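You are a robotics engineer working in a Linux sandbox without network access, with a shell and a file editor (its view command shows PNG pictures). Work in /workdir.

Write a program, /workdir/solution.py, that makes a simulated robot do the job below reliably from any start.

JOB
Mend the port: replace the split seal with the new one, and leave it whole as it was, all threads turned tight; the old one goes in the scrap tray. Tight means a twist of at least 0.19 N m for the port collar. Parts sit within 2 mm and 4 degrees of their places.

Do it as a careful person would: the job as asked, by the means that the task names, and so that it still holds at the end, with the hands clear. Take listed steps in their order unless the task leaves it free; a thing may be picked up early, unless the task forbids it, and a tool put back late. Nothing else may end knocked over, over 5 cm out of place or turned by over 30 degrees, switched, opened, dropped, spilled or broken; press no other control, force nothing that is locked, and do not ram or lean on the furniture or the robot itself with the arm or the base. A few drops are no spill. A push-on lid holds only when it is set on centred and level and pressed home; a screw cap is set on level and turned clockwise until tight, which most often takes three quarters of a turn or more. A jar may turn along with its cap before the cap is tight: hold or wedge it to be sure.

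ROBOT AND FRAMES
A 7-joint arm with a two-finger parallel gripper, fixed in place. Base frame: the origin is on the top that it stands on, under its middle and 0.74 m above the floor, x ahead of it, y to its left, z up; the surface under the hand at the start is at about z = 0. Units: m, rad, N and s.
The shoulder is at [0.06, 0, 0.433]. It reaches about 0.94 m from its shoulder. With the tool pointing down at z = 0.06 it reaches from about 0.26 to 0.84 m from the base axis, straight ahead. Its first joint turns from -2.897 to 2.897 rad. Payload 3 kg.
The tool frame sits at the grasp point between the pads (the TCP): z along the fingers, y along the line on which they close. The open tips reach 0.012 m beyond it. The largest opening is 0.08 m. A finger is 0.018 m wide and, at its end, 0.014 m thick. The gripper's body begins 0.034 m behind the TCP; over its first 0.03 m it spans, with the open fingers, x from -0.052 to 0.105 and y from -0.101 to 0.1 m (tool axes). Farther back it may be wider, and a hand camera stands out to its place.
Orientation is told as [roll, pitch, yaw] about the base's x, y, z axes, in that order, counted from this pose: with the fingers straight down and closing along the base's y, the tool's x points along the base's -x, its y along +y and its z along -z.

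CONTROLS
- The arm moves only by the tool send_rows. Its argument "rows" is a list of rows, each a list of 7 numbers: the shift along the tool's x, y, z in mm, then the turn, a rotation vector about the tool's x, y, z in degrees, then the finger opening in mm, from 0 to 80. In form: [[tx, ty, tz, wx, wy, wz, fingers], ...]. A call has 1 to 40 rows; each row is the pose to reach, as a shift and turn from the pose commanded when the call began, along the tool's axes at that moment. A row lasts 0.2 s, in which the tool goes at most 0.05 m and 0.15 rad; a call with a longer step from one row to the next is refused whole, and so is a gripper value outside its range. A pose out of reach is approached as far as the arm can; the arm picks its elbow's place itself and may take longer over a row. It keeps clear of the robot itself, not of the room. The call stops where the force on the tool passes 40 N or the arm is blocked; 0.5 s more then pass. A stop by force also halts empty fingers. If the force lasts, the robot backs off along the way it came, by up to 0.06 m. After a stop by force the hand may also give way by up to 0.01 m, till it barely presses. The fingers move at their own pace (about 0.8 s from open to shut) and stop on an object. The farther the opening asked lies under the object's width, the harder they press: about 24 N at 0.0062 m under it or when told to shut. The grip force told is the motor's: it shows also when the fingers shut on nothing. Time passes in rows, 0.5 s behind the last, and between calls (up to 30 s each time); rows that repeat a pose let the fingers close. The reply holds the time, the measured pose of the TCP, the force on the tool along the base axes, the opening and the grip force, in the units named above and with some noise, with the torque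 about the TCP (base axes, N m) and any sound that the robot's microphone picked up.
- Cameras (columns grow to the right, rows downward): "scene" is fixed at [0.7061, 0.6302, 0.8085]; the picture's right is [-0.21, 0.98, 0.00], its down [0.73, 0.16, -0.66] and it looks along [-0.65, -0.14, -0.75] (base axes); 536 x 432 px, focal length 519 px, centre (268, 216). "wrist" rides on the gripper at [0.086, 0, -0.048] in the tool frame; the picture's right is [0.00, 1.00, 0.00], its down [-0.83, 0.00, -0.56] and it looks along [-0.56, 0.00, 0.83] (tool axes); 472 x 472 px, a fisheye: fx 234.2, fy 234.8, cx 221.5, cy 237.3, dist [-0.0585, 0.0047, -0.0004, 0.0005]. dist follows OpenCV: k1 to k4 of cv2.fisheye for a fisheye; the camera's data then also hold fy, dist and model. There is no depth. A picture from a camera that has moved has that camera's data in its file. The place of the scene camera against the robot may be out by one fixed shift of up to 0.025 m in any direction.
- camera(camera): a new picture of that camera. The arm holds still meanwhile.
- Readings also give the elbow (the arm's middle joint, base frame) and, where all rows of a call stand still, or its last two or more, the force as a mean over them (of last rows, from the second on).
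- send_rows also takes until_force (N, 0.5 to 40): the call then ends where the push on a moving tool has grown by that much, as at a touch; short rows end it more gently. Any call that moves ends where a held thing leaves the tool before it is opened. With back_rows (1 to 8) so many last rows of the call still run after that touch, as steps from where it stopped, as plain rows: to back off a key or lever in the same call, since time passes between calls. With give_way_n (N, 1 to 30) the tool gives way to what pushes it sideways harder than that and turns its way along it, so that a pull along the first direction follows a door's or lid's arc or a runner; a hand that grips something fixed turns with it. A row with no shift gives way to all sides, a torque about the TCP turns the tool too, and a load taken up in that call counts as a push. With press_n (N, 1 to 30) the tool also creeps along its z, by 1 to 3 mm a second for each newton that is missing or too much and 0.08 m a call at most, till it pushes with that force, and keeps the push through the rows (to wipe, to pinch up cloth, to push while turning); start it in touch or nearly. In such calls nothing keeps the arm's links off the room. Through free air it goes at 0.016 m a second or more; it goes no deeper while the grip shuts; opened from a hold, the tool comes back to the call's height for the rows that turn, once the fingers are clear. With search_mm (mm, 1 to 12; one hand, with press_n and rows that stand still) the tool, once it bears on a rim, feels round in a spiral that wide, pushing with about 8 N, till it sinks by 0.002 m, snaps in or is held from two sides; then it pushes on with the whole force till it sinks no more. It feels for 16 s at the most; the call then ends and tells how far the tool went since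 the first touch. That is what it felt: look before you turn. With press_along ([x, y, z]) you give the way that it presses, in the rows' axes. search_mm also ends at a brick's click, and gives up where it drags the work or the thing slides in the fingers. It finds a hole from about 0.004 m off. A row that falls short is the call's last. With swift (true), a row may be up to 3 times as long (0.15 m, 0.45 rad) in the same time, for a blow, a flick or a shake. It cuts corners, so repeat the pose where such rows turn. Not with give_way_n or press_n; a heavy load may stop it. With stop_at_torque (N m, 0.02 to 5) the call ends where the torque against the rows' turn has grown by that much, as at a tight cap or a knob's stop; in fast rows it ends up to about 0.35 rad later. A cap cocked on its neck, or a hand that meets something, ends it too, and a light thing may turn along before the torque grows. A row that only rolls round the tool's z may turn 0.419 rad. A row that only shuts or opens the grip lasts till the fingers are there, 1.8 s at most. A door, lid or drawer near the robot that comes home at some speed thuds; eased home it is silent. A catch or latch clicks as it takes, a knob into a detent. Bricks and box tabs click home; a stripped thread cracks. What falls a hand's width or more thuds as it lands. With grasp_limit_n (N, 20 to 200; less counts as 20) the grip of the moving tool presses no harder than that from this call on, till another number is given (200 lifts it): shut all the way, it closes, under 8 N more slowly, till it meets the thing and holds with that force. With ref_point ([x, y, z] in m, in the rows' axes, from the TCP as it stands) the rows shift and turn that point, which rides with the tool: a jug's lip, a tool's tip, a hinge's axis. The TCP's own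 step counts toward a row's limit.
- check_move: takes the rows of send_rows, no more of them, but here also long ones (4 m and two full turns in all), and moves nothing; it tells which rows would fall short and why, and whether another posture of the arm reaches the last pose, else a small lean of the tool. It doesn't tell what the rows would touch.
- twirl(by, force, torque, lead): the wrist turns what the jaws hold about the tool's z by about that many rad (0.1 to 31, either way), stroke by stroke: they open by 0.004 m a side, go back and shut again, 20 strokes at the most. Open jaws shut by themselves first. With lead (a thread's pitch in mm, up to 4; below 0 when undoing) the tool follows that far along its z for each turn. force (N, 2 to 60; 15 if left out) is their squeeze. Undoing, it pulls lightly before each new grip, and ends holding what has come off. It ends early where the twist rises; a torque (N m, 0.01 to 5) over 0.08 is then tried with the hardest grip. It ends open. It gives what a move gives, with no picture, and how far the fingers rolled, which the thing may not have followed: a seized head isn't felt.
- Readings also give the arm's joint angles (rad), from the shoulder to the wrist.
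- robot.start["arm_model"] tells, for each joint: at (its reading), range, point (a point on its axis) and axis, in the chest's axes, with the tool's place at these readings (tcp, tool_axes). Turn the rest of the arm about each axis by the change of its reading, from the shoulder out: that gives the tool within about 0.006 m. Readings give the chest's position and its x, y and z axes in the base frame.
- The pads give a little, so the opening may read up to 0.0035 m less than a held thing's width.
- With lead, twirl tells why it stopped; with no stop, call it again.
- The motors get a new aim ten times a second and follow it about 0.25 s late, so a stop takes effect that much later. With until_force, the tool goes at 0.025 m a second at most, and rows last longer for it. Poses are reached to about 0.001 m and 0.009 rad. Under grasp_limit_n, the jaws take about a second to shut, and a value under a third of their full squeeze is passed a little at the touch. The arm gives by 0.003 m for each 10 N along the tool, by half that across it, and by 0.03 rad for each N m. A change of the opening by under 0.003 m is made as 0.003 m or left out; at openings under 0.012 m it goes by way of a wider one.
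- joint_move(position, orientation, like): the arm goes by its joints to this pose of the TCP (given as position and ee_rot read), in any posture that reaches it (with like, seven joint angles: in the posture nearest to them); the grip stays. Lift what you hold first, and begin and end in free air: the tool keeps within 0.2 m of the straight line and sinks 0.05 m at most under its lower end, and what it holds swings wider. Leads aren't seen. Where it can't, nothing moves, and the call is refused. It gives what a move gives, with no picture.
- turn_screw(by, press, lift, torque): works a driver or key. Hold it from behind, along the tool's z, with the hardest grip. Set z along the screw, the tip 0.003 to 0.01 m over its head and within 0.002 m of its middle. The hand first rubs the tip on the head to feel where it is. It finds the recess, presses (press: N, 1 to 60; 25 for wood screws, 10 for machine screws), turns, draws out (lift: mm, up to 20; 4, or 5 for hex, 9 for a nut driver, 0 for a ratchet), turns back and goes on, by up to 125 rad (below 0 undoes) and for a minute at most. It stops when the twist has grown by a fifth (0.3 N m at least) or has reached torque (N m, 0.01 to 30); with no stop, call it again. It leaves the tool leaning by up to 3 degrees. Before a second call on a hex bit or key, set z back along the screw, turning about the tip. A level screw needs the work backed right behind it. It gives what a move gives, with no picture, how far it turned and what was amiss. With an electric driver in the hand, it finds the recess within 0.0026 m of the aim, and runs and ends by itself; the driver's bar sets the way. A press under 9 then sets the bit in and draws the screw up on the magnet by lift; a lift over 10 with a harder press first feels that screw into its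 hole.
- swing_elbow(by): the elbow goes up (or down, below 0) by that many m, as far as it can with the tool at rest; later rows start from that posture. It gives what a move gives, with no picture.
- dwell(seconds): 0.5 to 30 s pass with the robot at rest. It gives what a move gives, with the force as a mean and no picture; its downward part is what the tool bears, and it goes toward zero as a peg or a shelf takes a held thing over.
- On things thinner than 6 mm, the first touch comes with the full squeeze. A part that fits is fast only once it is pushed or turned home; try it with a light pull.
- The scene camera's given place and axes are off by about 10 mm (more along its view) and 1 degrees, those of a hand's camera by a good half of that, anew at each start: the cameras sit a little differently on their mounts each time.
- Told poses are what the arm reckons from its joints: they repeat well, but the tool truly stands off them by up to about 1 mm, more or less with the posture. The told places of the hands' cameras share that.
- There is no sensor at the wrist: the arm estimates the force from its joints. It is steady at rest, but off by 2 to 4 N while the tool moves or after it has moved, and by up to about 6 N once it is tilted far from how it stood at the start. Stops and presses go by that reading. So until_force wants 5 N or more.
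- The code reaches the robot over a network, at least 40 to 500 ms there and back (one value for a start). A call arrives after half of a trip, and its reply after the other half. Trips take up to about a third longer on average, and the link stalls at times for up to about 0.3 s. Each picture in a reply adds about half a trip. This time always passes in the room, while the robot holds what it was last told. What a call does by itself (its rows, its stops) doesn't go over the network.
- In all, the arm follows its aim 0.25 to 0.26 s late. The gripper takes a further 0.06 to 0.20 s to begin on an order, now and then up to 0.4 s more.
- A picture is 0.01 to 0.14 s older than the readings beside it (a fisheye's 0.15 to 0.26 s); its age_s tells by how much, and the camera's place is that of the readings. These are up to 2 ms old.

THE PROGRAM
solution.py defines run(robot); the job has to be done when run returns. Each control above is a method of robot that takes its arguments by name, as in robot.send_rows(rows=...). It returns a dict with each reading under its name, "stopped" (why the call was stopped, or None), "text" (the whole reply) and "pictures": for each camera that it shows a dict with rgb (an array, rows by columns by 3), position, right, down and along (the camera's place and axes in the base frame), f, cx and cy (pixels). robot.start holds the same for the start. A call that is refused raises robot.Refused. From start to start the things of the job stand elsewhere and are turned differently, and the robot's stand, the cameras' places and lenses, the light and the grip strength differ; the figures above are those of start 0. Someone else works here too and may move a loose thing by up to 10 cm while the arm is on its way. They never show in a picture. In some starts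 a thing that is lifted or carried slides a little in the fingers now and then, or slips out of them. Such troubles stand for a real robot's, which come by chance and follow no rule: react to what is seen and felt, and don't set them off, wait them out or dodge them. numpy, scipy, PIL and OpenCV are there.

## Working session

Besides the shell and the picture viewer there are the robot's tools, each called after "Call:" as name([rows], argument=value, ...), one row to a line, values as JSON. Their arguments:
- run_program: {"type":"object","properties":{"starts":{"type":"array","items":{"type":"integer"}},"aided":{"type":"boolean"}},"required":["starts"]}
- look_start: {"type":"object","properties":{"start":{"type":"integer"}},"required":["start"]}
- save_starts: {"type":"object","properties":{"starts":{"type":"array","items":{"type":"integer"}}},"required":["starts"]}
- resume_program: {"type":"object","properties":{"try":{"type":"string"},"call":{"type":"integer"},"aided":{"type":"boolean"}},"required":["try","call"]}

Start 0 reads:
time_s: 0.0
position: [0.2569, 0.4117, 0.3509]
ee_rot: [0.0, 0.0, 0.002]
contact_force: [0.1, 0.1, 0.0]
moment: [-0.03, 0.0, -0.01]
finger_gap: 0.08
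grip_force: 0.0
joint angles: [1.1, -0.162, 0.024, 2.478, 0.005, 0.826, 1.119]
elbow: [0.0721, 0.0281, 0.758]
chest position: [0.0001, -0.0, 0.433]
chest axes: [[1.0, 0.0002, 0.0], [-0.0002, 1.0, 0.0], [0.0, 0.0, 1.0]]
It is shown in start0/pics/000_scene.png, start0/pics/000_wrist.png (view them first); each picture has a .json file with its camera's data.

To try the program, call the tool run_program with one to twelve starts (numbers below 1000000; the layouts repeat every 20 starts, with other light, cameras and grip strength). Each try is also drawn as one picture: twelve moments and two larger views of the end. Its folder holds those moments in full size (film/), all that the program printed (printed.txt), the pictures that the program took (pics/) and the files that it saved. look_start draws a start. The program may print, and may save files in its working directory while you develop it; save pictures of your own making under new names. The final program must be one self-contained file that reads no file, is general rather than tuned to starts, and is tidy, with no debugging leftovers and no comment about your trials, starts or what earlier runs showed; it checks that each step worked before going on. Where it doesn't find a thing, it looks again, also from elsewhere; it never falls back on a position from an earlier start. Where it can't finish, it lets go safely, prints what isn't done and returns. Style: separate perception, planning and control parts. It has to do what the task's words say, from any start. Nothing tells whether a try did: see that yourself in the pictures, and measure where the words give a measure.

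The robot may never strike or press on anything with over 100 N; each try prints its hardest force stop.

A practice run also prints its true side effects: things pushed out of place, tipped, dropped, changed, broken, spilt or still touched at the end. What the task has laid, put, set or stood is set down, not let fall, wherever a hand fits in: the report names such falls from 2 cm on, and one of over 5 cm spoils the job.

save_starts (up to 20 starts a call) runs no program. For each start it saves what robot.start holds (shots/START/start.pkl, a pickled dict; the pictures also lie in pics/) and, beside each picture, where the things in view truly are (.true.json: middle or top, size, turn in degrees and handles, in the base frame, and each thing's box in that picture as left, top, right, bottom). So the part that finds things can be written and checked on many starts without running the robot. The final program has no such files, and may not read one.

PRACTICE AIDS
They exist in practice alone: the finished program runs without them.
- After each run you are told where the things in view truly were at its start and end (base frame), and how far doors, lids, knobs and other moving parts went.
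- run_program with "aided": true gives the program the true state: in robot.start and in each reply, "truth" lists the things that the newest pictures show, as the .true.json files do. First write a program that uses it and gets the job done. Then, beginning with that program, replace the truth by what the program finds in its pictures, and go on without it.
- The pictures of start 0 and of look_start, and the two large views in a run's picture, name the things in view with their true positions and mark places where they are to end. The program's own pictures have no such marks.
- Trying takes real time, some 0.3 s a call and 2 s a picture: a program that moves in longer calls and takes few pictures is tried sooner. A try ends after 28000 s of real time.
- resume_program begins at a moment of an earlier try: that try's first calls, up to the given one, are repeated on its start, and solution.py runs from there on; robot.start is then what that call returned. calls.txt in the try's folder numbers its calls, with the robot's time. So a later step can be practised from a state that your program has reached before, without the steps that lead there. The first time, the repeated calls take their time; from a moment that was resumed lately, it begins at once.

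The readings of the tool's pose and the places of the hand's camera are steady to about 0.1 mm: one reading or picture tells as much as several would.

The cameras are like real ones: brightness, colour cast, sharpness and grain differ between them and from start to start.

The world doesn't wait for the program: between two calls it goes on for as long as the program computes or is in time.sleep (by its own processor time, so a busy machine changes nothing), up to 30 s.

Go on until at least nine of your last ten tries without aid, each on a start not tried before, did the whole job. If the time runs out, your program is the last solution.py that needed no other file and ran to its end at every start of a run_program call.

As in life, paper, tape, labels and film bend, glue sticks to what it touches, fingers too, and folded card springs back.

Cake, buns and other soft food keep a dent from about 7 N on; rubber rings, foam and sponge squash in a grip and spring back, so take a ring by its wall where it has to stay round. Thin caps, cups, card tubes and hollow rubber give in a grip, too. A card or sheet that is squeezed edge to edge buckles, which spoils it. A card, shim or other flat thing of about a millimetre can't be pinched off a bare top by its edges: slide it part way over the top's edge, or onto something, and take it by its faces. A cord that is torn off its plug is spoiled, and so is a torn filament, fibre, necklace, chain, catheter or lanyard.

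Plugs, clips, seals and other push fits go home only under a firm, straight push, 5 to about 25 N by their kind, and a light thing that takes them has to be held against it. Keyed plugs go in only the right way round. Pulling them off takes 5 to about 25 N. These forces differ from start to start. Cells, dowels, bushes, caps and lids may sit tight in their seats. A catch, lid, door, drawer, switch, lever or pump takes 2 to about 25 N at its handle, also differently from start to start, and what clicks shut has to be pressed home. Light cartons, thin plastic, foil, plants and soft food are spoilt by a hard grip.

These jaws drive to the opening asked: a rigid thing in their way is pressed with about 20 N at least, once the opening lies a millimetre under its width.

```bash
cd /workdir; ls -laR . | head -50; cat start0/pics/*.json; nproc; free -g; python3 -c "import cv2, scipy, numpy; print(cv2.__version__, scipy.__version__, numpy.__version__)"; pip list 2>/dev/null
```

```text
.:
total 16
drwxr-xr-x  4 agent agent 4096 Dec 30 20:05 .
drwxr-xr-x 22 root  root  4096 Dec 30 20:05 ..
drwxr-xr-x  2 agent agent 4096 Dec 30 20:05 pics
drwxr-xr-x  3 agent agent 4096 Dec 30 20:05 start0

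./pics:
total 8
drwxr-xr-x 2 agent agent 4096 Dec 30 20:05 .
drwxr-xr-x 4 agent agent 4096 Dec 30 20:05 ..

./start0:
total 12
drwxr-xr-x 3 agent agent 4096 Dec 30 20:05 .
drwxr-xr-x 4 agent agent 4096 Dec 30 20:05 ..
drwxr-xr-x 2 agent agent 4096 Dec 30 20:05 pics

./start0/pics:
total 648
drwxr-xr-x 2 agent agent   4096 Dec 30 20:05 .
drwxr-xr-x 3 agent agent   4096 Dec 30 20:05 ..
-rw-r--r-- 1 agent agent    198 Jan  1  1970 000_scene.json
-rw-r--r-- 1 agent agent 361135 Jan  1  1970 000_scene.png
-rw-r--r-- 1 agent agent    271 Jan  1  1970 000_wrist.json
-rw-r--r-- 1 agent agent 278923 Jan  1  1970 000_wrist.png
{"position": [0.7061, 0.6302, 0.8085], "right": [-0.2073, 0.9783, 0.0], "down": [0.7332, 0.1554, -0.6621], "along": [-0.6477, -0.1373, -0.7494], "f": 518.9, "cx": 268.0, "cy": 216.0, "age_s": 0.055}{"position": [0.1715, 0.4117, 0.3988], "right": [-0.0005, 1.0, 0.0001], "down": [0.8271, 0.0004, 0.5622], "along": [0.5622, 0.0003, -0.827], "f": 234.2, "cx": 221.5, "cy": 237.3, "fy": 234.8, "dist": [-0.0585, 0.0047, -0.0004, 0.0005], "model": "fisheye", "age_s": 0.158}2
               total        used        free      shared  buff/cache   available
Mem:               3           0           3           0           0           3
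Swap:              0           0           0
4.12.0 1.16.1 2.3.5
```

View /workdir/start0/pics/000_scene.png

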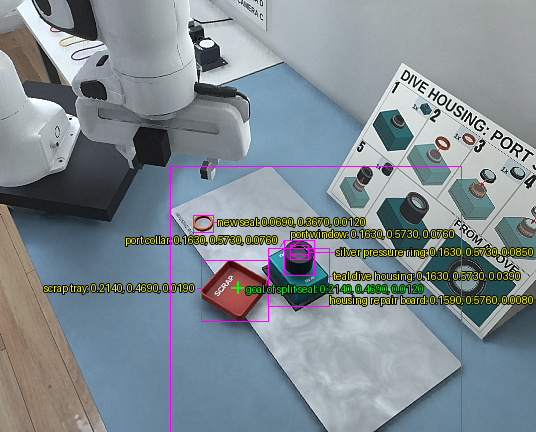

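View /workdir/start0/pics/000_wrist.png

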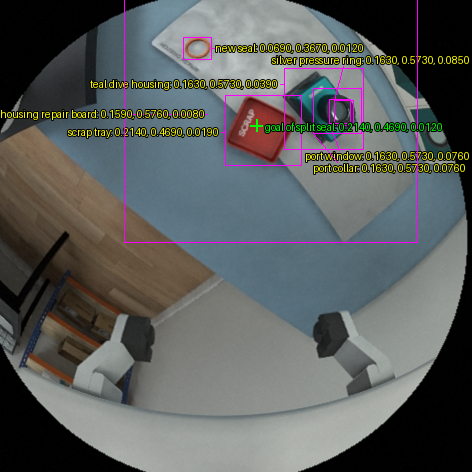

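Call:
save_starts(starts=[0,1,2,3,4,5,6,7,8,9,10,11,12,13,14,15,16,17,18,19])

```text
shots/0: start.pkl, pics/000_scene.true.json, pics/000_wrist.true.json
shots/1: start.pkl, pics/000_scene.true.json, pics/000_wrist.true.json
shots/2: start.pkl, pics/000_scene.true.json, pics/000_wrist.true.json
shots/3: start.pkl, pics/000_scene.true.json, pics/000_wrist.true.json
shots/4: start.pkl, pics/000_scene.true.json, pics/000_wrist.true.json
shots/5: start.pkl, pics/000_scene.true.json, pics/000_wrist.true.json
shots/6: start.pkl, pics/000_scene.true.json, pics/000_wrist.true.json
shots/7: start.pkl, pics/000_scene.true.json, pics/000_wrist.true.json
shots/8: start.pkl, pics/000_scene.true.json, pics/000_wrist.true.json
shots/9: start.pkl, pics/000_scene.true.json, pics/000_wrist.true.json
shots/10: start.pkl, pics/000_scene.true.json, pics/000_wrist.true.json
shots/11: start.pkl, pics/000_scene.true.json, pics/000_wrist.true.json
shots/12: start.pkl, pics/000_scene.true.json, pics/000_wrist.true.json
shots/13: start.pkl, pics/000_scene.true.json, pics/000_wrist.true.json
shots/14: start.pkl, pics/000_scene.true.json, pics/000_wrist.true.json
shots/15: start.pkl, pics/000_scene.true.json, pics/000_wrist.true.json
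shots/16: start.pkl, pics/000_scene.true.json, pics/000_wrist.true.json
shots/17: start.pkl, pics/000_scene.true.json, pics/000_wrist.true.json
shots/18: start.pkl, pics/000_scene.true.json, pics/000_wrist.true.json
shots/19: start.pkl, pics/000_scene.true.json, pics/000_wrist.true.json
```

```bash
cd /workdir; ls -R shots/0; cat shots/0/pics/000_scene.true.json; echo; cat shots/0/pics/000_wrist.true.json; python3 -c "
import pickle
s=pickle.load(open('shots/0/start.pkl','rb'))
for k,v in s.items():
    if k!='pictures': print(k, v)
for k,v in s['pictures'].items():
    print(k, {a:(b if a!='rgb' else b.shape) for a,b in v.items()})
"
```

```text
shots/0:
pics
start.pkl

shots/0/pics:
000_scene.json
000_scene.png
000_scene.true.json
000_wrist.json
000_wrist.png
000_wrist.true.json
{"time_s": 0.0, "things": [{"name": "new seal", "centre": [0.069, 0.367, 0.012], "size": [0.04, 0.04, 0.008], "yaw": -167.0, "tilt": 0, "foot_top_z": [0.008, 0.016], "box": [193, 215, 213, 232]}, {"name": "port window", "centre": [0.163, 0.573, 0.076], "size": [0.04, 0.04, 0.014], "yaw": 45.0, "tilt": 0, "foot_top_z": [0.069, 0.083], "box": [290, 248, 308, 259]}, {"name": "silver pressure ring", "centre": [0.163, 0.573, 0.085], "size": [0.04, 0.04, 0.008], "yaw": 45.0, "tilt": 0, "foot_top_z": [0.081, 0.089], "box": [290, 245, 308, 254]}, {"name": "port collar", "centre": [0.163, 0.573, 0.076], "size": [0.051, 0.051, 0.035], "yaw": 45.0, "tilt": 0, "foot_top_z": [0.058, 0.093], "box": [284, 240, 314, 275]}, {"name": "scrap tray", "top": [0.214, 0.469, 0.012], "size": [0.084, 0.084], "yaw": 157.0}, {"name": "scrap tray", "centre": [0.214, 0.469, 0.019], "size": [0.09, 0.09, 0.022], "yaw": 157.0, "tilt": 0, "foot_top_z": [0.008, 0.03], "box": [201, 260, 268, 321]}, {"name": "teal dive housing",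 "centre": [0.163, 0.573, 0.039], "size": [0.096, 0.07, 0.061], "yaw": 45.0, "tilt": 0, "foot_top_z": [0.008, 0.069], "box": [268, 248, 329, 306]}, {"name": "housing repair board", "centre": [0.159, 0.576, 0.008], "size": [0.57, 0.25, 0.015], "yaw": 45.0, "tilt": 0, "foot_top_z": [0.0, 0.015], "box": [170, 166, 461, 432]}]}
{"time_s": 0.0, "things": [{"name": "new seal", "centre": [0.069, 0.367, 0.012], "size": [0.04, 0.04, 0.008], "yaw": -167.0, "tilt": 0, "foot_top_z": [0.008, 0.016], "box": [183, 37, 211, 59]}, {"name": "port window", "centre": [0.163, 0.573, 0.076], "size": [0.04, 0.04, 0.014], "yaw": 45.0, "tilt": 0, "foot_top_z": [0.069, 0.083], "box": [329, 99, 350, 123]}, {"name": "silver pressure ring", "centre": [0.163, 0.573, 0.085], "size": [0.04, 0.04, 0.008], "yaw": 45.0, "tilt": 0, "foot_top_z": [0.081, 0.089], "box": [334, 100, 353, 125]}, {"name": "port collar", "centre": [0.163, 0.573, 0.076], "size": [0.051, 0.051, 0.035], "yaw": 45.0, "tilt": 0, "foot_top_z": [0.058, 0.093], "box": [313, 88, 361, 133]}, {"name": "scrap tray", "top": [0.214, 0.469, 0.012], "size": [0.084, 0.084], "yaw": 157.0}, {"name": "scrap tray", "centre": [0.214, 0.469, 0.019], "size": [0.09, 0.09, 0.022], "yaw": 157.0, "tilt": 0, "foot_top_z": [0.008, 0.03], "box": [225, 95, 301, 165]}, {"name": "teal dive housing", "centre": [0.163, 0.573, 0.039], "size": [0.096, 0.07, 0.061], "yaw": 45.0, "tilt": 0, "foot_top_z": [0.008, 0.069], "box": [284, 68, 363, 149]}, {"name": "housing repair board", "centre": [0.159, 0.576, 0.008], "size": [0.57, 0.25, 0.015], "yaw": 45.0, "tilt": 0, "foot_top_z": [0.0, 0.015], "box": [124, -8, 417, 242]}]}stopped None
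text time_s: 0.0
position: [0.2569, 0.4117, 0.3509]
ee_rot: [0.0, 0.0, 0.002]
contact_force: [0.1, 0.1, 0.0]
moment: [-0.03, 0.0, -0.01]
finger_gap: 0.08
grip_force: 0.0
joint angles: [1.1, -0.162, 0.024, 2.478, 0.005, 0.826, 1.119]
elbow: [0.0721, 0.0281, 0.758]
chest position: [0.0001, -0.0, 0.433]
chest axes: [[1.0, 0.0002, 0.0], [-0.0002, 1.0, 0.0], [0.0, 0.0, 1.0]]
time_s 0.0
position [0.2569, 0.4117, 0.3509]
ee_rot [0.0, 0.0, 0.002]
contact_force [0.1, 0.1, 0.0]
moment [-0.03, 0.0, -0.01]
finger_gap 0.08
grip_force 0.0
joint angles [1.1, -0.162, 0.024, 2.478, 0.005, 0.826, 1.119]
elbow [0.0721, 0.0281, 0.758]
chest position [0.0001, -0.0, 0.433]
chest axes [[1.0, 0.0002, 0.0], [-0.0002, 1.0, 0.0], [0.0, 0.0, 1.0]]
arm_model {'at': [1.09973, -0.16162, 0.02461, 2.47907, 0.00593, 0.82467, 1.11823], 'range': [[-2.86234, 2.86234], [-1.72788, 1.72788], [-2.86234, 2.86234], [0.10472, 3.03687], [-2.86234, 2.86234], [-0.57596, 3.12414], [-3.64774, 2.07694]], 'point': [[0.06, 0.0, 0.0], [0.06, 0.0, 0.0], [0.0369, -0.0453, 0.3119], [0.0721, 0.0282, 0.3252], [0.2188, 0.3325, 0.1249], [0.2188, 0.3325, 0.1249], [0.257, 0.4117, 0.0179]], 'axis': [[0.0, 0.0, 1.0], [-0.8911, 0.4538, 0.0], [-0.073, -0.1434, 0.987], [-0.9018, 0.4321, -0.0039], [0.3195, 0.6607, -0.6792], [-0.9001, 0.4357, 0.0004], [-0.0006, -0.0003, -1.0]], 'slides': [False, False, False, False, False, False, False], 'tcp': [0.257, 0.4117, -0.0821], 'tool_axes': [[-1.0, -0.0017, 0.0006], [-0.0017, 1.0, -0.0003], [-0.0006, -0.0003, -1.0]]}
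scene {'position': array([0.7061, 0.6302, 0.8085]), 'right': array([-0.2073,  0.9783,  0.    ]), 'down': array([ 0.7332,  0.1554, -0.6621]), 'along': array([-0.6477, -0.1373, -0.7494]), 'f': 518.9, 'cx': 268.0, 'cy': 216.0, 'age_s': 0.055, 'rgb': (432, 536, 3)}
wrist {'position': array([0.1715, 0.4117, 0.3988]), 'right': array([-5.e-04,  1.e+00,  1.e-04]), 'down': array([8.271e-01, 4.000e-04, 5.622e-01]), 'along': array([ 5.622e-01,  3.000e-04, -8.270e-01]), 'f': 234.2, 'cx': 221.5, 'cy': 237.3, 'fy': 234.8, 'dist': array([-0.0585,  0.0047, -0.0004,  0.0005]), 'model': 'fisheye', 'age_s': 0.158, 'rgb': (472, 472, 3)}
```

```bash
cd /workdir; mkdir -p dev; cat > dev/mont.py <<'E'
import pickle, numpy as np, cv2
for cam in ['scene','wrist']:
  for part in range(2):
    ims=[]
    for i in range(part*10,part*10+10):
        s=pickle.load(open(f'shots/{i}/start.pkl','rb'))
        im=s['pictures'][cam]['rgb'][:,:,::-1].copy()
        im=cv2.resize(im,(536,432) if cam=='scene' else (472,472))
        cv2.putText(im,str(i),(5,25),0,0.8,(0,255,255),2)
        ims.append(im)
    ims+= [np.zeros_like(ims[0])]*2
    cv2.imwrite(f'dev/m_{cam}{part}.png',np.vstack([np.hstack(ims[r*4:r*4+4]) for r in range(3)]))
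E
python3 dev/mont.py
```

```text
(no output)
```

View /workdir/dev/m_scene0.png

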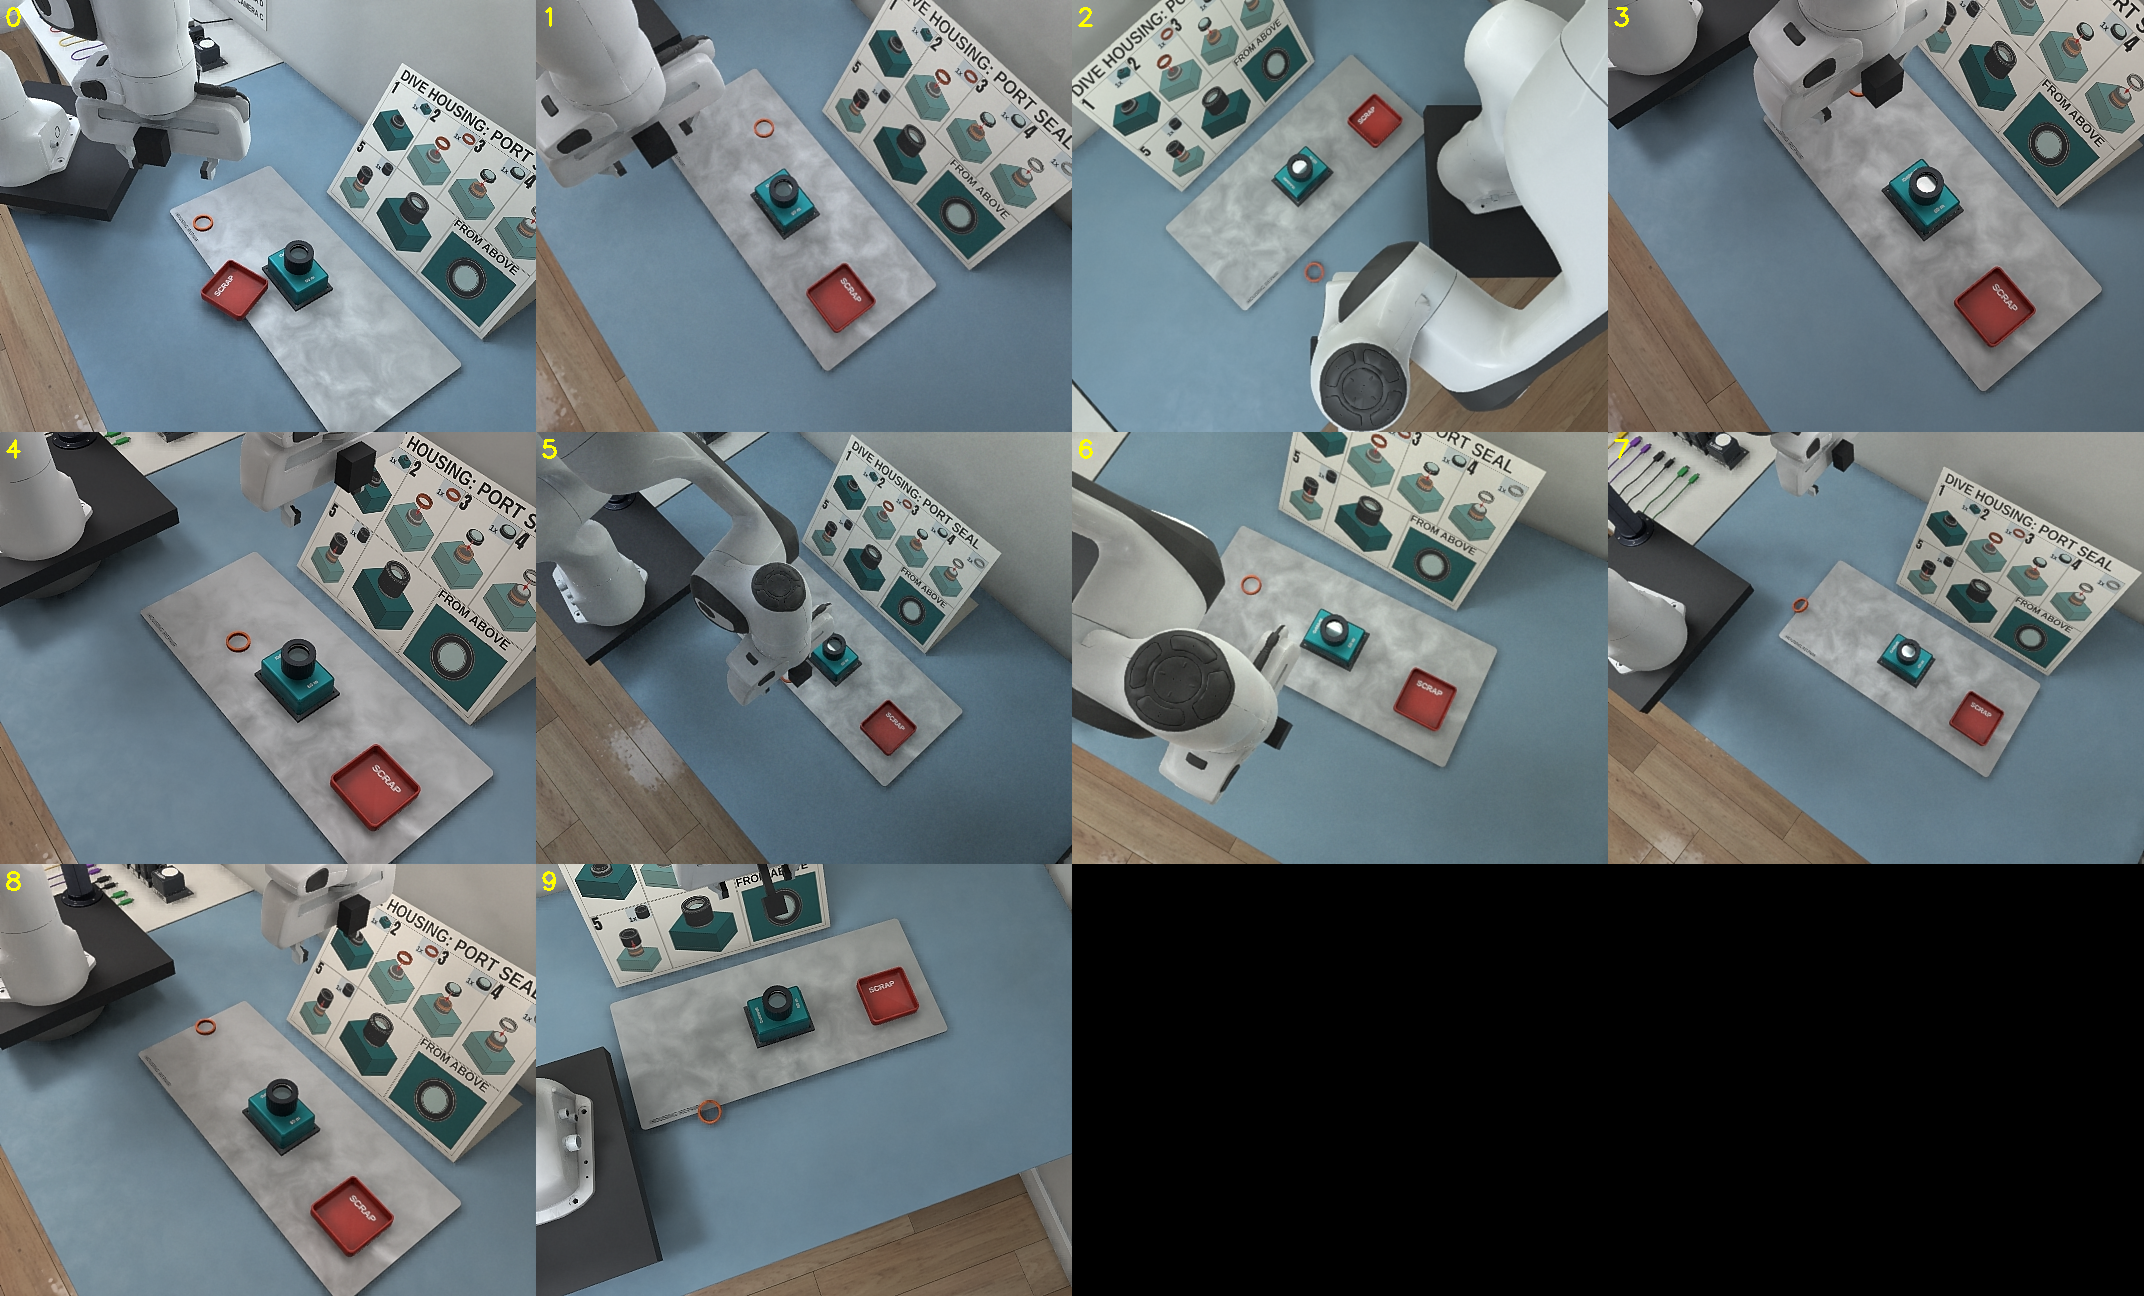

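View /workdir/dev/m_scene1.png

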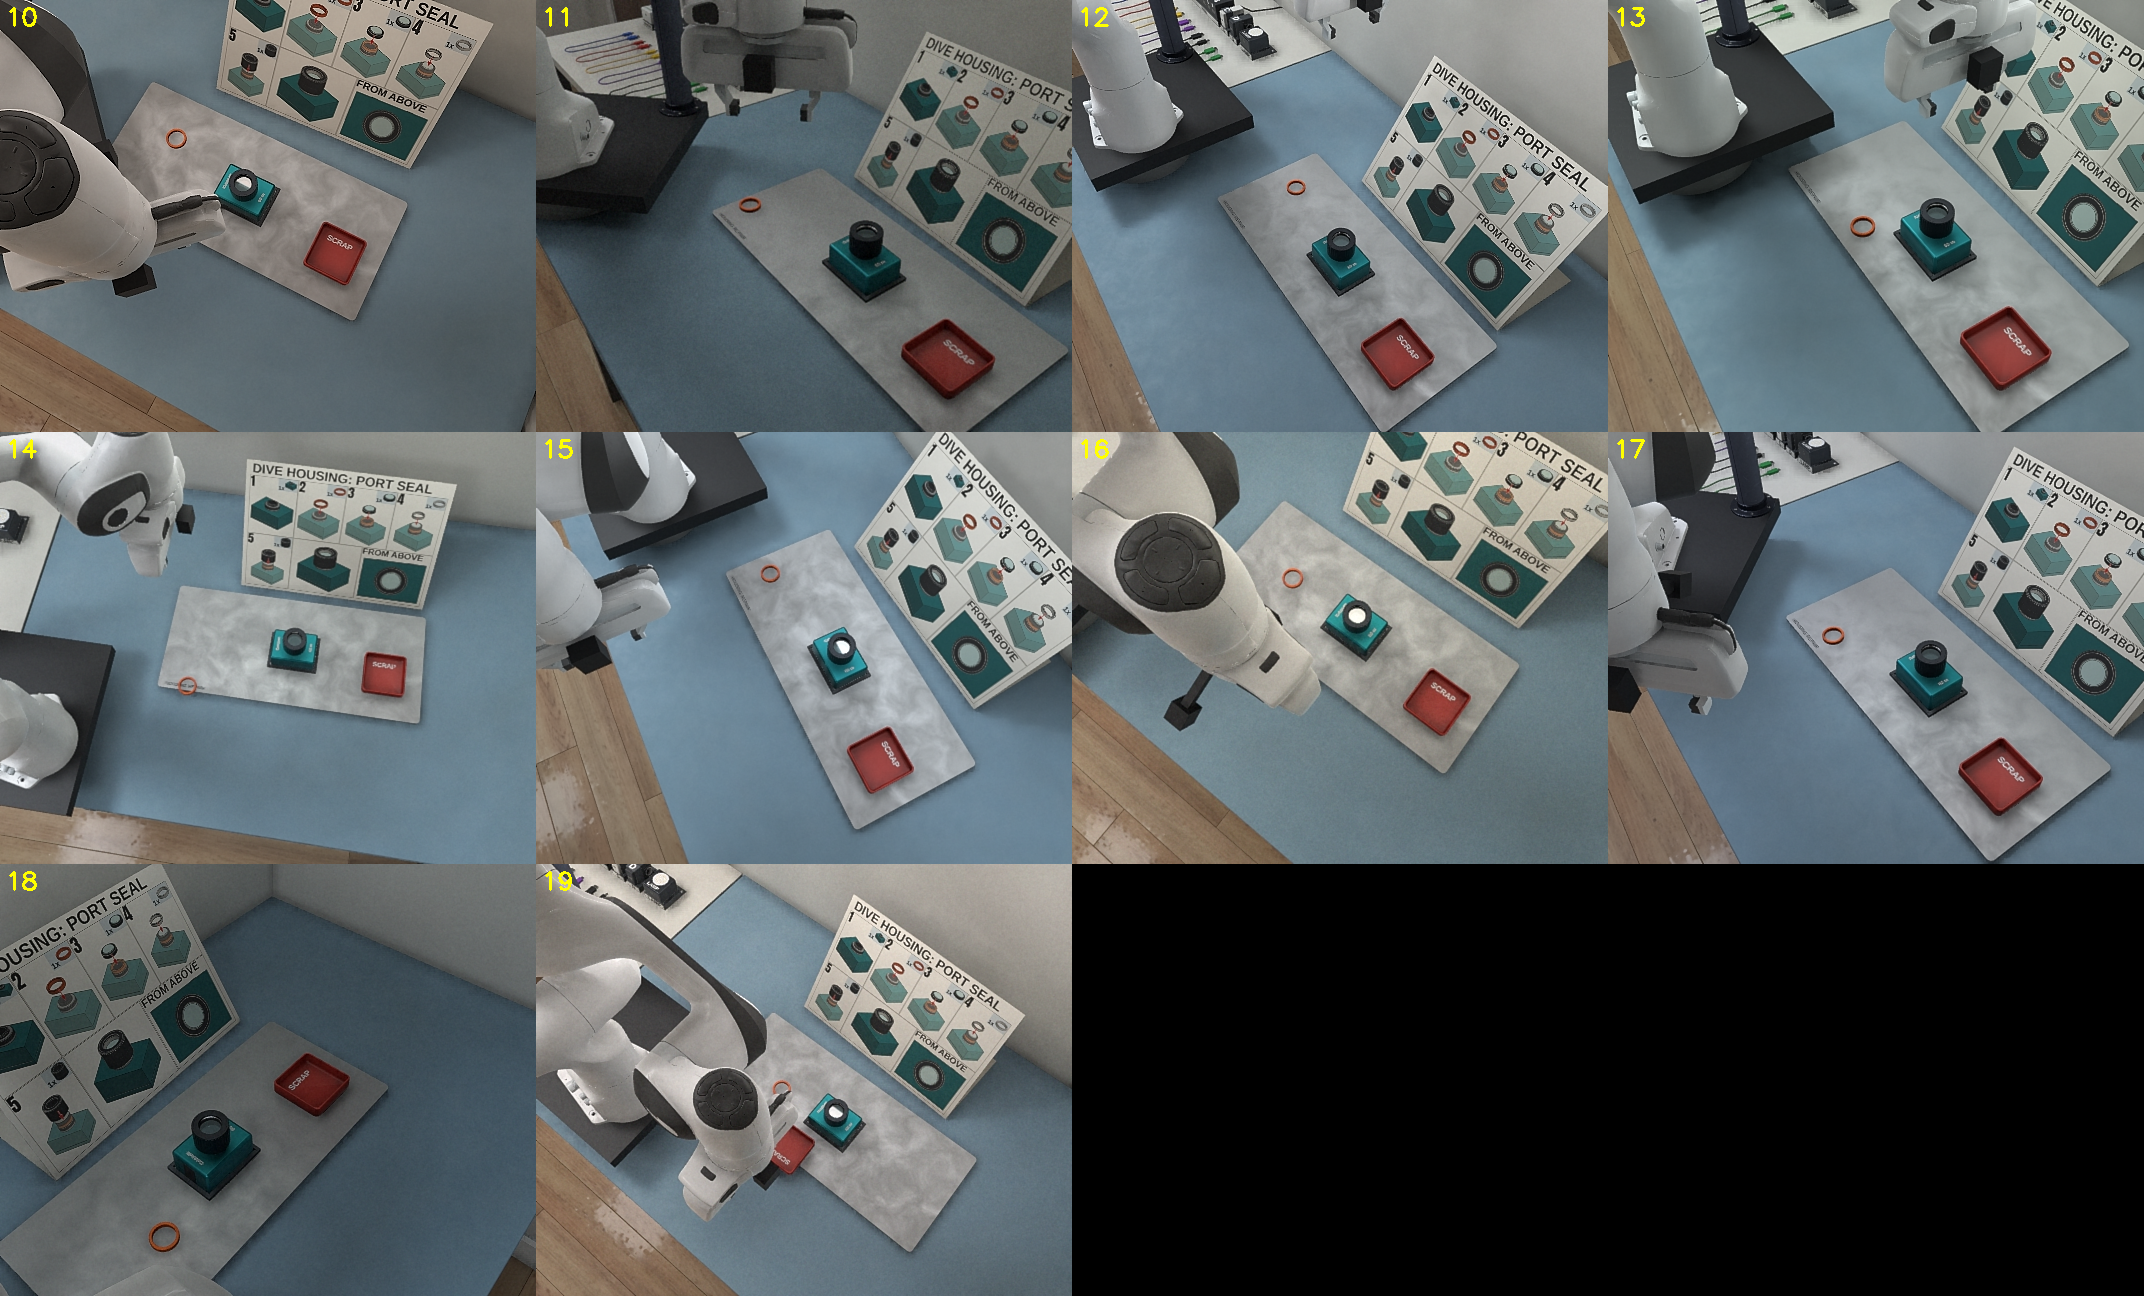

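```bash
cd /workdir; python3 -c "
import pickle, json
for i in range(20):
    s=pickle.load(open(f'shots/{i}/start.pkl','rb'))
    print(i, s['position'], s['ee_rot'], s['joint angles'], s['pictures']['scene']['position'], s['chest position'])
    T={}
    for c in ['scene','wrist']:
        for t in json.load(open(f'shots/{i}/pics/000_{c}.true.json'))['things']:
            if 'centre' in t: T.setdefault(t['name'],t)
    for n,t in T.items(): print('    ',n,t['centre'],t['size'],t['yaw'],t['foot_top_z'])
"
```

```text
0 [0.2569, 0.4117, 0.3509] [0.0, 0.0, 0.002] [1.1, -0.162, 0.024, 2.478, 0.005, 0.826, 1.119] [0.7061 0.6302 0.8085] [0.0001, -0.0, 0.433]
     new seal [0.069, 0.367, 0.012] [0.04, 0.04, 0.008] -167.0 [0.008, 0.016]
     port window [0.163, 0.573, 0.076] [0.04, 0.04, 0.014] 45.0 [0.069, 0.083]
     silver pressure ring [0.163, 0.573, 0.085] [0.04, 0.04, 0.008] 45.0 [0.081, 0.089]
     port collar [0.163, 0.573, 0.076] [0.051, 0.051, 0.035] 45.0 [0.058, 0.093]
     scrap tray [0.214, 0.469, 0.019] [0.09, 0.09, 0.022] 157.0 [0.008, 0.03]
     teal dive housing [0.163, 0.573, 0.039] [0.096, 0.07, 0.061] 45.0 [0.008, 0.069]
     housing repair board [0.159, 0.576, 0.008] [0.57, 0.25, 0.015] 45.0 [0.0, 0.015]
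1 [0.4838, 0.0372, 0.3667] [0.0, 0.0, 0.0] [0.065, -0.283, 0.024, 2.557, 0.009, 0.867, 0.082] [0.8    0.0144 0.8996] [-0.0, -0.0001, 0.433]
     new seal [0.365, 0.251, 0.012] [0.04, 0.04, 0.008] -165.0 [0.008, 0.016]
     port window [0.52, 0.19, 0.076] [0.04, 0.04, 0.014] 0.0 [0.069, 0.083]
     silver pressure ring [0.52, 0.19, 0.085] [0.04, 0.04, 0.008] 0.0 [0.081, 0.089]
     port collar [0.52, 0.19, 0.076] [0.051, 0.051, 0.035] 0.0 [0.058, 0.093]
     teal dive housing [0.52, 0.19, 0.039] [0.096, 0.07, 0.061] 0.0 [0.008, 0.069]
     housing repair board [0.52, 0.195, 0.008] [0.57, 0.25, 0.015] 0.0 [0.0, 0.015]
     scrap tray [0.72, 0.165, 0.019] [0.09, 0.09, 0.022] 0.0 [0.008, 0.03]
2 [0.3137, 0.3128, 0.2715] [-0.002, 0.002, 0.0] [0.864, -0.138, 0.028, 2.709, 0.007, 0.572, 0.885] [0.3452 0.238  0.9487] [0.0001, -0.0001, 0.4328]
     new seal [0.377, 0.199, 0.004] [0.04, 0.04, 0.008] 25.0 [0.0, 0.008]
     port window [0.403, -0.007, 0.076] [0.04, 0.04, 0.014] -135.0 [0.069, 0.083]
     silver pressure ring [0.403, -0.007, 0.085] [0.04, 0.04, 0.008] -135.0 [0.081, 0.089]
     port collar [0.403, -0.007, 0.076] [0.051, 0.051, 0.035] -135.0 [0.058, 0.093]
     teal dive housing [0.403, -0.007, 0.039] [0.096, 0.07, 0.061] -135.0 [0.008, 0.069]
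     housing repair board [0.407, -0.011, 0.008] [0.57, 0.25, 0.015] -135.0 [0.0, 0.015]
3 [0.4584, 0.1154, 0.3575] [0.0, 0.0, 0.0] [0.258, -0.3, 0.026, 2.601, 0.01, 0.841, 0.276] [ 0.7204 -0.0739  0.8916] [0.0, 0.0002, 0.433]
     new seal [0.291, 0.237, 0.012] [0.04, 0.04, 0.008] 168.0 [0.008, 0.016]
     port window [0.52, 0.19, 0.076] [0.04, 0.04, 0.014] 0.0 [0.069, 0.083]
     silver pressure ring [0.52, 0.19, 0.085] [0.04, 0.04, 0.008] 0.0 [0.081, 0.089]
     port collar [0.52, 0.19, 0.076] [0.051, 0.051, 0.035] 0.0 [0.058, 0.093]
     teal dive housing [0.52, 0.19, 0.039] [0.096, 0.07, 0.061] 0.0 [0.008, 0.069]
     housing repair board [0.52, 0.195, 0.008] [0.57, 0.25, 0.015] 0.0 [0.0, 0.015]
     scrap tray [0.72, 0.165, 0.019] [0.09, 0.09, 0.022] 0.0 [0.008, 0.03]
     housing port leaflet [0.458, 0.461, 0.133] [0.42, 0.193, 0.265] -2.0 [0.0, 0.265]
4 [0.5161, 0.2167, 0.3522] [0.0, 0.0, 0.0] [0.417, -0.026, 0.026, 2.318, 0.002, 0.848, 0.442] [ 0.9128 -0.1583  0.7833] [0.0001, -0.0, 0.4331]
     new seal [0.397, 0.166, 0.012] [0.04, 0.04, 0.008] 123.0 [0.008, 0.016]
     port window [0.52, 0.19, 0.076] [0.04, 0.04, 0.014] 0.0 [0.069, 0.083]
     silver pressure ring [0.52, 0.19, 0.085] [0.04, 0.04, 0.008] 0.0 [0.081, 0.089]
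     port collar [0.52, 0.19, 0.076] [0.051, 0.051, 0.035] 0.0 [0.058, 0.093]
     teal dive housing [0.52, 0.19, 0.039] [0.096, 0.07, 0.061] 0.0 [0.008, 0.069]
     housing repair board [0.52, 0.195, 0.008] [0.57, 0.25, 0.015] 0.0 [0.0, 0.015]
     housing port leaflet [0.523, 0.451, 0.133] [0.42, 0.193, 0.265] -1.0 [0.0, 0.265]
     scrap tray [0.72, 0.165, 0.019] [0.09, 0.09, 0.022] 0.0 [0.008, 0.03]
5 [0.5163, 0.111, 0.3187] [0.0, 0.0, 0.0] [0.202, -0.065, 0.037, 2.466, 0.002, 0.742, 0.237] [ 0.8082 -0.1116  1.2433] [0.0001, 0.0001, 0.4329]
     new seal [0.432, 0.191, 0.012] [0.04, 0.04, 0.008] -47.0 [0.008, 0.016]
     port window [0.47, 0.29, 0.076] [0.04, 0.04, 0.014] 0.0 [0.069, 0.083]
     silver pressure ring [0.47, 0.29, 0.085] [0.04, 0.04, 0.008] 0.0 [0.081, 0.089]
     port collar [0.47, 0.29, 0.076] [0.051, 0.051, 0.035] 0.0 [0.058, 0.093]
     teal dive housing [0.47, 0.29, 0.039] [0.096, 0.07, 0.061] 0.0 [0.008, 0.069]
     housing repair board [0.47, 0.295, 0.008] [0.57, 0.25, 0.015] 0.0 [0.0, 0.015]
     scrap tray [0.67, 0.265, 0.019] [0.09, 0.09, 0.022] 0.0 [0.008, 0.03]
6 [0.5169, 0.0372, 0.2834] [0.0, 0.0, 0.0] [0.072, -0.019, 0.01, 2.525, 0.0, 0.635, 0.082] [0.6438 0.0246 0.9131] [0.0001, -0.0001, 0.433]
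     new seal [0.321, 0.263, 0.012] [0.04, 0.04, 0.008] -12.0 [0.008, 0.016]
     port window [0.52, 0.24, 0.076] [0.04, 0.04, 0.014] 0.0 [0.069, 0.083]
     silver pressure ring [0.52, 0.24, 0.085] [0.04, 0.04, 0.008] 0.0 [0.081, 0.089]
     port collar [0.52, 0.24, 0.076] [0.051, 0.051, 0.035] 0.0 [0.058, 0.093]
     split seal [0.52, 0.24, 0.068] [0.04, 0.04, 0.008] 0.0 [0.064, 0.072]
     teal dive housing [0.52, 0.24, 0.039] [0.096, 0.07, 0.061] 0.0 [0.008, 0.069]
     housing repair board [0.52, 0.245, 0.008] [0.57, 0.25, 0.015] 0.0 [0.0, 0.015]
     scrap tray [0.72, 0.215, 0.019] [0.09, 0.09, 0.022] 0.0 [0.008, 0.03]
7 [0.2317, 0.4259, 0.3097] [-0.002, 0.0, 0.002] [1.14, -0.075, 0.049, 2.506, 0.003, 0.71, 1.182] [0.6208 0.0309 0.9427] [-0.0001, 0.0001, 0.433]
     new seal [0.232, 0.262, 0.011] [0.04, 0.04, 0.008] -59.0 [-0.003, 0.026]
     port window [0.52, 0.29, 0.076] [0.04, 0.04, 0.014] 0.0 [0.069, 0.083]
     silver pressure ring [0.52, 0.29, 0.085] [0.04, 0.04, 0.008] 0.0 [0.081, 0.089]
     port collar [0.52, 0.29, 0.076] [0.051, 0.051, 0.035] 0.0 [0.058, 0.093]
     teal dive housing [0.52, 0.29, 0.039] [0.096, 0.07, 0.061] 0.0 [0.008, 0.069]
     housing repair board [0.52, 0.295, 0.008] [0.57, 0.25, 0.015] 0.0 [0.0, 0.015]
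     housing port leaflet [0.598, 0.542, 0.133] [0.42, 0.193, 0.265] 0.0 [0.0, 0.265]
8 [0.4775, 0.2918, 0.3046] [0.0, 0.0, 0.0] [0.613, 0.068, -0.002, 2.344, 0.0, 0.731, 0.611] [ 0.9059 -0.1448  0.7478] [-0.0001, 0.0, 0.4329]
     new seal [0.257, 0.21, 0.012] [0.04, 0.04, 0.008] -176.0 [0.008, 0.016]
     port window [0.52, 0.19, 0.076] [0.04, 0.04, 0.014] 0.0 [0.069, 0.083]
     silver pressure ring [0.52, 0.19, 0.085] [0.04, 0.04, 0.008] 0.0 [0.081, 0.089]
     port collar [0.52, 0.19, 0.076] [0.051, 0.051, 0.035] 0.0 [0.058, 0.093]
     housing port leaflet [0.536, 0.456, 0.133] [0.42, 0.193, 0.265] 2.0 [0.0, 0.265]
     teal dive housing [0.52, 0.19, 0.039] [0.096, 0.07, 0.061] 0.0 [0.008, 0.069]
     housing repair board [0.52, 0.195, 0.008] [0.57, 0.25, 0.015] 0.0 [0.0, 0.015]
     scrap tray [0.72, 0.165, 0.019] [0.09, 0.09, 0.022] 0.0 [0.008, 0.03]
9 [0.2254, -0.4247, 0.2905] [-0.002, 0.0, 0.0] [-1.189, -0.044, -0.012, 2.532, -0.002, 0.651, -1.199] [-0.2476 -0.3294  0.927 ] [0.0004, 0.0, 0.4331]
     new seal [0.015, -0.253, 0.01] [0.04, 0.04, 0.008] -35.0 [-0.003, 0.023]
     port window [0.14, -0.42, 0.076] [0.04, 0.04, 0.014] -90.0 [0.069, 0.083]
     silver pressure ring [0.14, -0.42, 0.085] [0.04, 0.04, 0.008] -90.0 [0.081, 0.089]
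     port collar [0.14, -0.42, 0.076] [0.051, 0.051, 0.035] -90.0 [0.058, 0.093]
     housing port leaflet [0.393, -0.366, 0.133] [0.42, 0.193, 0.265] -91.0 [0.0, 0.265]
     teal dive housing [0.14, -0.42, 0.039] [0.096, 0.07, 0.061] -90.0 [0.008, 0.069]
     housing repair board [0.145, -0.42, 0.008] [0.57, 0.25, 0.015] -90.0 [0.0, 0.015]
     scrap tray [0.115, -0.62, 0.019] [0.09, 0.09, 0.022] -90.0 [0.008, 0.03]
10 [0.2931, 0.2873, 0.3628] [0.002, 0.0, 0.0] [0.86, -0.457, 0.03, 2.724, 0.017, 0.873, 0.876] [0.4254 0.4063 0.906 ] [0.0001, 0.0001, 0.4329]
     new seal [0.009, 0.336, 0.012] [0.04, 0.04, 0.008] -180.0 [0.008, 0.016]
     port window [0.163, 0.431, 0.076] [0.04, 0.04, 0.014] 45.0 [0.069, 0.083]
     silver pressure ring [0.163, 0.431, 0.085] [0.04, 0.04, 0.008] 45.0 [0.081, 0.089]
     port collar [0.163, 0.431, 0.076] [0.051, 0.051, 0.035] 45.0 [0.058, 0.093]
     teal dive housing [0.163, 0.431, 0.039] [0.096, 0.07, 0.061] 45.0 [0.008, 0.069]
     housing repair board [0.159, 0.435, 0.008] [0.57, 0.25, 0.015] 45.0 [0.0, 0.015]
     scrap tray [0.322, 0.555, 0.019] [0.09, 0.09, 0.022] 45.0 [0.008, 0.03]
11 [0.2024, 0.4411, 0.3036] [0.001, 0.0, -0.002] [1.222, -0.052, 0.037, 2.499, 0.003, 0.691, 1.257] [0.8153 0.59   0.6245] [0.0002, 0.0001, 0.433]
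     new seal [0.022, 0.354, 0.012] [0.04, 0.04, 0.008] 18.0 [0.008, 0.016]
     port window [0.163, 0.573, 0.076] [0.04, 0.04, 0.014] 45.0 [0.069, 0.083]
     silver pressure ring [0.163, 0.573, 0.085] [0.04, 0.04, 0.008] 45.0 [0.081, 0.089]
     port collar [0.163, 0.573, 0.076] [0.051, 0.051, 0.035] 45.0 [0.058, 0.093]
     teal dive housing [0.163, 0.573, 0.039] [0.096, 0.07, 0.061] 45.0 [0.008, 0.069]
     housing repair board [0.159, 0.576, 0.008] [0.57, 0.25, 0.015] 45.0 [0.0, 0.015]
     scrap tray [0.322, 0.697, 0.019] [0.09, 0.09, 0.022] 45.0 [0.008, 0.03]
     housing port leaflet [-0.024, 0.745, 0.133] [0.42, 0.193, 0.265] 43.0 [0.0, 0.265]
12 [0.3264, 0.3404, 0.3616] [0.0, 0.0, -0.002] [0.878, -0.251, 0.03, 2.541, 0.01, 0.852, 0.901] [ 0.9048 -0.1067  0.7836] [0.0, -0.0002, 0.4331]
     new seal [0.306, 0.223, 0.012] [0.04, 0.04, 0.008] 78.0 [0.008, 0.016]
     port window [0.52, 0.19, 0.076] [0.04, 0.04, 0.014] 0.0 [0.069, 0.083]
     silver pressure ring [0.52, 0.19, 0.085] [0.04, 0.04, 0.008] 0.0 [0.081, 0.089]
     port collar [0.52, 0.19, 0.076] [0.051, 0.051, 0.035] 0.0 [0.058, 0.093]
     housing port leaflet [0.576, 0.444, 0.133] [0.42, 0.193, 0.265] -2.0 [0.0, 0.265]
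     teal dive housing [0.52, 0.19, 0.039] [0.096, 0.07, 0.061] 0.0 [0.008, 0.069]
     housing repair board [0.52, 0.195, 0.008] [0.57, 0.25, 0.015] 0.0 [0.0, 0.015]
13 [0.4018, 0.2714, 0.2771] [0.0, 0.0, 0.0] [0.618, -0.061, 0.056, 2.601, 0.005, 0.604, 0.668] [ 0.8796 -0.1304  0.769 ] [-0.0001, -0.0, 0.4331]
     new seal [0.328, 0.164, 0.012] [0.04, 0.04, 0.008] -7.0 [0.008, 0.016]
     port window [0.42, 0.24, 0.076] [0.04, 0.04, 0.014] 0.0 [0.069, 0.083]
     silver pressure ring [0.42, 0.24, 0.085] [0.04, 0.04, 0.008] 0.0 [0.081, 0.089]
     port collar [0.42, 0.24, 0.076] [0.051, 0.051, 0.035] 0.0 [0.058, 0.093]
     teal dive housing [0.42, 0.24, 0.039] [0.096, 0.07, 0.061] 0.0 [0.008, 0.069]
     housing repair board [0.42, 0.245, 0.008] [0.57, 0.25, 0.015] 0.0 [0.0, 0.015]
     housing port leaflet [0.403, 0.507, 0.133] [0.42, 0.193, 0.265] -2.0 [0.0, 0.265]
     scrap tray [0.62, 0.215, 0.019] [0.09, 0.09, 0.022] 0.0 [0.008, 0.03]
14 [0.2873, 0.3294, 0.3673] [0.0, 0.0, -0.002] [0.929, -0.363, 0.04, 2.63, 0.017, 0.874, 0.955] [ 0.5543 -0.1905  1.2594] [-0.0002, -0.0001, 0.4328]
     new seal [0.302, 0.179, 0.012] [0.04, 0.04, 0.008] 61.0 [0.008, 0.016]
     port window [0.52, 0.29, 0.076] [0.04, 0.04, 0.014] 0.0 [0.069, 0.083]
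     port collar [0.52, 0.29, 0.076] [0.051, 0.051, 0.035] 0.0 [0.058, 0.093]
     teal dive housing [0.52, 0.29, 0.039] [0.096, 0.07, 0.061] 0.0 [0.008, 0.069]
     housing repair board [0.52, 0.295, 0.008] [0.57, 0.25, 0.015] 0.0 [0.0, 0.015]
15 [0.4636, -0.1448, 0.3255] [0.0, -0.002, 0.0] [0.251, -0.236, -0.607, 2.588, -0.195, 0.756, -0.201] [ 0.7743 -0.0157  0.8805] [0.0001, 0.0, 0.433]
     new seal [0.283, 0.154, 0.012] [0.04, 0.04, 0.008] 156.0 [0.008, 0.016]
     port window [0.52, 0.19, 0.076] [0.04, 0.04, 0.014] 0.0 [0.069, 0.083]
     silver pressure ring [0.52, 0.19, 0.085] [0.04, 0.04, 0.008] 0.0 [0.081, 0.089]
     port collar [0.52, 0.19, 0.076] [0.051, 0.051, 0.035] 0.0 [0.058, 0.093]
     teal dive housing [0.52, 0.19, 0.039] [0.096, 0.07, 0.061] 0.0 [0.008, 0.069]
16 [0.1023, -0.4897, 0.2944] [0.0, 0.0, 0.0] [-1.477, 0.042, -0.009, 2.41, 0.0, 0.689, -1.485] [ 0.0631 -0.6662  0.892 ] [-0.0, -0.0002, 0.433]
     new seal [0.295, -0.361, 0.012] [0.04, 0.04, 0.008] -108.0 [0.008, 0.016]
     port window [0.29, -0.52, 0.076] [0.04, 0.04, 0.014] -90.0 [0.069, 0.083]
     silver pressure ring [0.29, -0.52, 0.085] [0.04, 0.04, 0.008] -90.0 [0.081, 0.089]
     port collar [0.29, -0.52, 0.076] [0.051, 0.051, 0.035] -90.0 [0.058, 0.093]
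     teal dive housing [0.29, -0.52, 0.039] [0.096, 0.07, 0.061] -90.0 [0.008, 0.069]
     housing repair board [0.295, -0.52, 0.008] [0.57, 0.25, 0.015] -90.0 [0.0, 0.015]
     scrap tray [0.265, -0.72, 0.019] [0.09, 0.09, 0.022] -90.0 [0.008, 0.03]
17 [0.4606, 0.3144, 0.3128] [0.0, 0.0, 0.0] [0.665, 0.052, 0.002, 2.337, 0.0, 0.75, 0.665] [0.7559 0.603  0.7782] [-0.0, -0.0, 0.433]
     new seal [0.083, 0.39, 0.012] [0.04, 0.04, 0.008] 71.0 [0.008, 0.016]
     port window [0.163, 0.573, 0.076] [0.04, 0.04, 0.014] 45.0 [0.069, 0.083]
     silver pressure ring [0.163, 0.573, 0.085] [0.04, 0.04, 0.008] 45.0 [0.081, 0.089]
     port collar [0.163, 0.573, 0.076] [0.051, 0.051, 0.035] 45.0 [0.058, 0.093]
18 [-0.1593, 0.458, 0.2854] [0.002, 0.0, 0.0] [2.229, 0.103, -0.209, 2.36, 0.033, 0.681, 1.993] [ 0.1783 -0.053   0.7572] [0.0, -0.0002, 0.433]
     new seal [0.058, 0.349, 0.012] [0.04, 0.04, 0.008] -165.0 [0.008, 0.016]
     port window [0.127, 0.467, 0.076] [0.04, 0.04, 0.014] 45.0 [0.069, 0.083]
     silver pressure ring [0.127, 0.467, 0.085] [0.04, 0.04, 0.008] 45.0 [0.081, 0.089]
     port collar [0.127, 0.467, 0.076] [0.051, 0.051, 0.035] 45.0 [0.058, 0.093]
     housing port leaflet [-0.03, 0.676, 0.133] [0.42, 0.193, 0.265] 48.0 [0.0, 0.265]
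     teal dive housing [0.127, 0.467, 0.039] [0.096, 0.07, 0.061] 45.0 [0.008, 0.069]
     housing repair board [0.124, 0.47, 0.008] [0.57, 0.25, 0.015] 45.0 [0.0, 0.015]
19 [0.4259, -0.0057, 0.3592] [0.002, -0.003, -0.005] [-0.016, -0.466, 0.0, 2.744, 0.002, 0.862, -0.012] [ 0.6527 -0.1337  1.2321] [-0.0001, -0.0002, 0.433]
     new seal [0.28, 0.229, 0.012] [0.04, 0.04, 0.008] -4.0 [0.008, 0.016]
     port window [0.42, 0.24, 0.076] [0.04, 0.04, 0.014] 0.0 [0.069, 0.083]
     silver pressure ring [0.42, 0.24, 0.085] [0.04, 0.04, 0.008] 0.0 [0.081, 0.089]
     port collar [0.42, 0.24, 0.076] [0.051, 0.051, 0.035] 0.0 [0.058, 0.093]
     scrap tray [0.375, 0.132, 0.019] [0.09, 0.09, 0.022] -178.0 [0.008, 0.03]
     teal dive housing [0.42, 0.24, 0.039] [0.096, 0.07, 0.061] 0.0 [0.008, 0.069]
     housing repair board [0.42, 0.245, 0.008] [0.57, 0.25, 0.015] 0.0 [0.0, 0.015]
```

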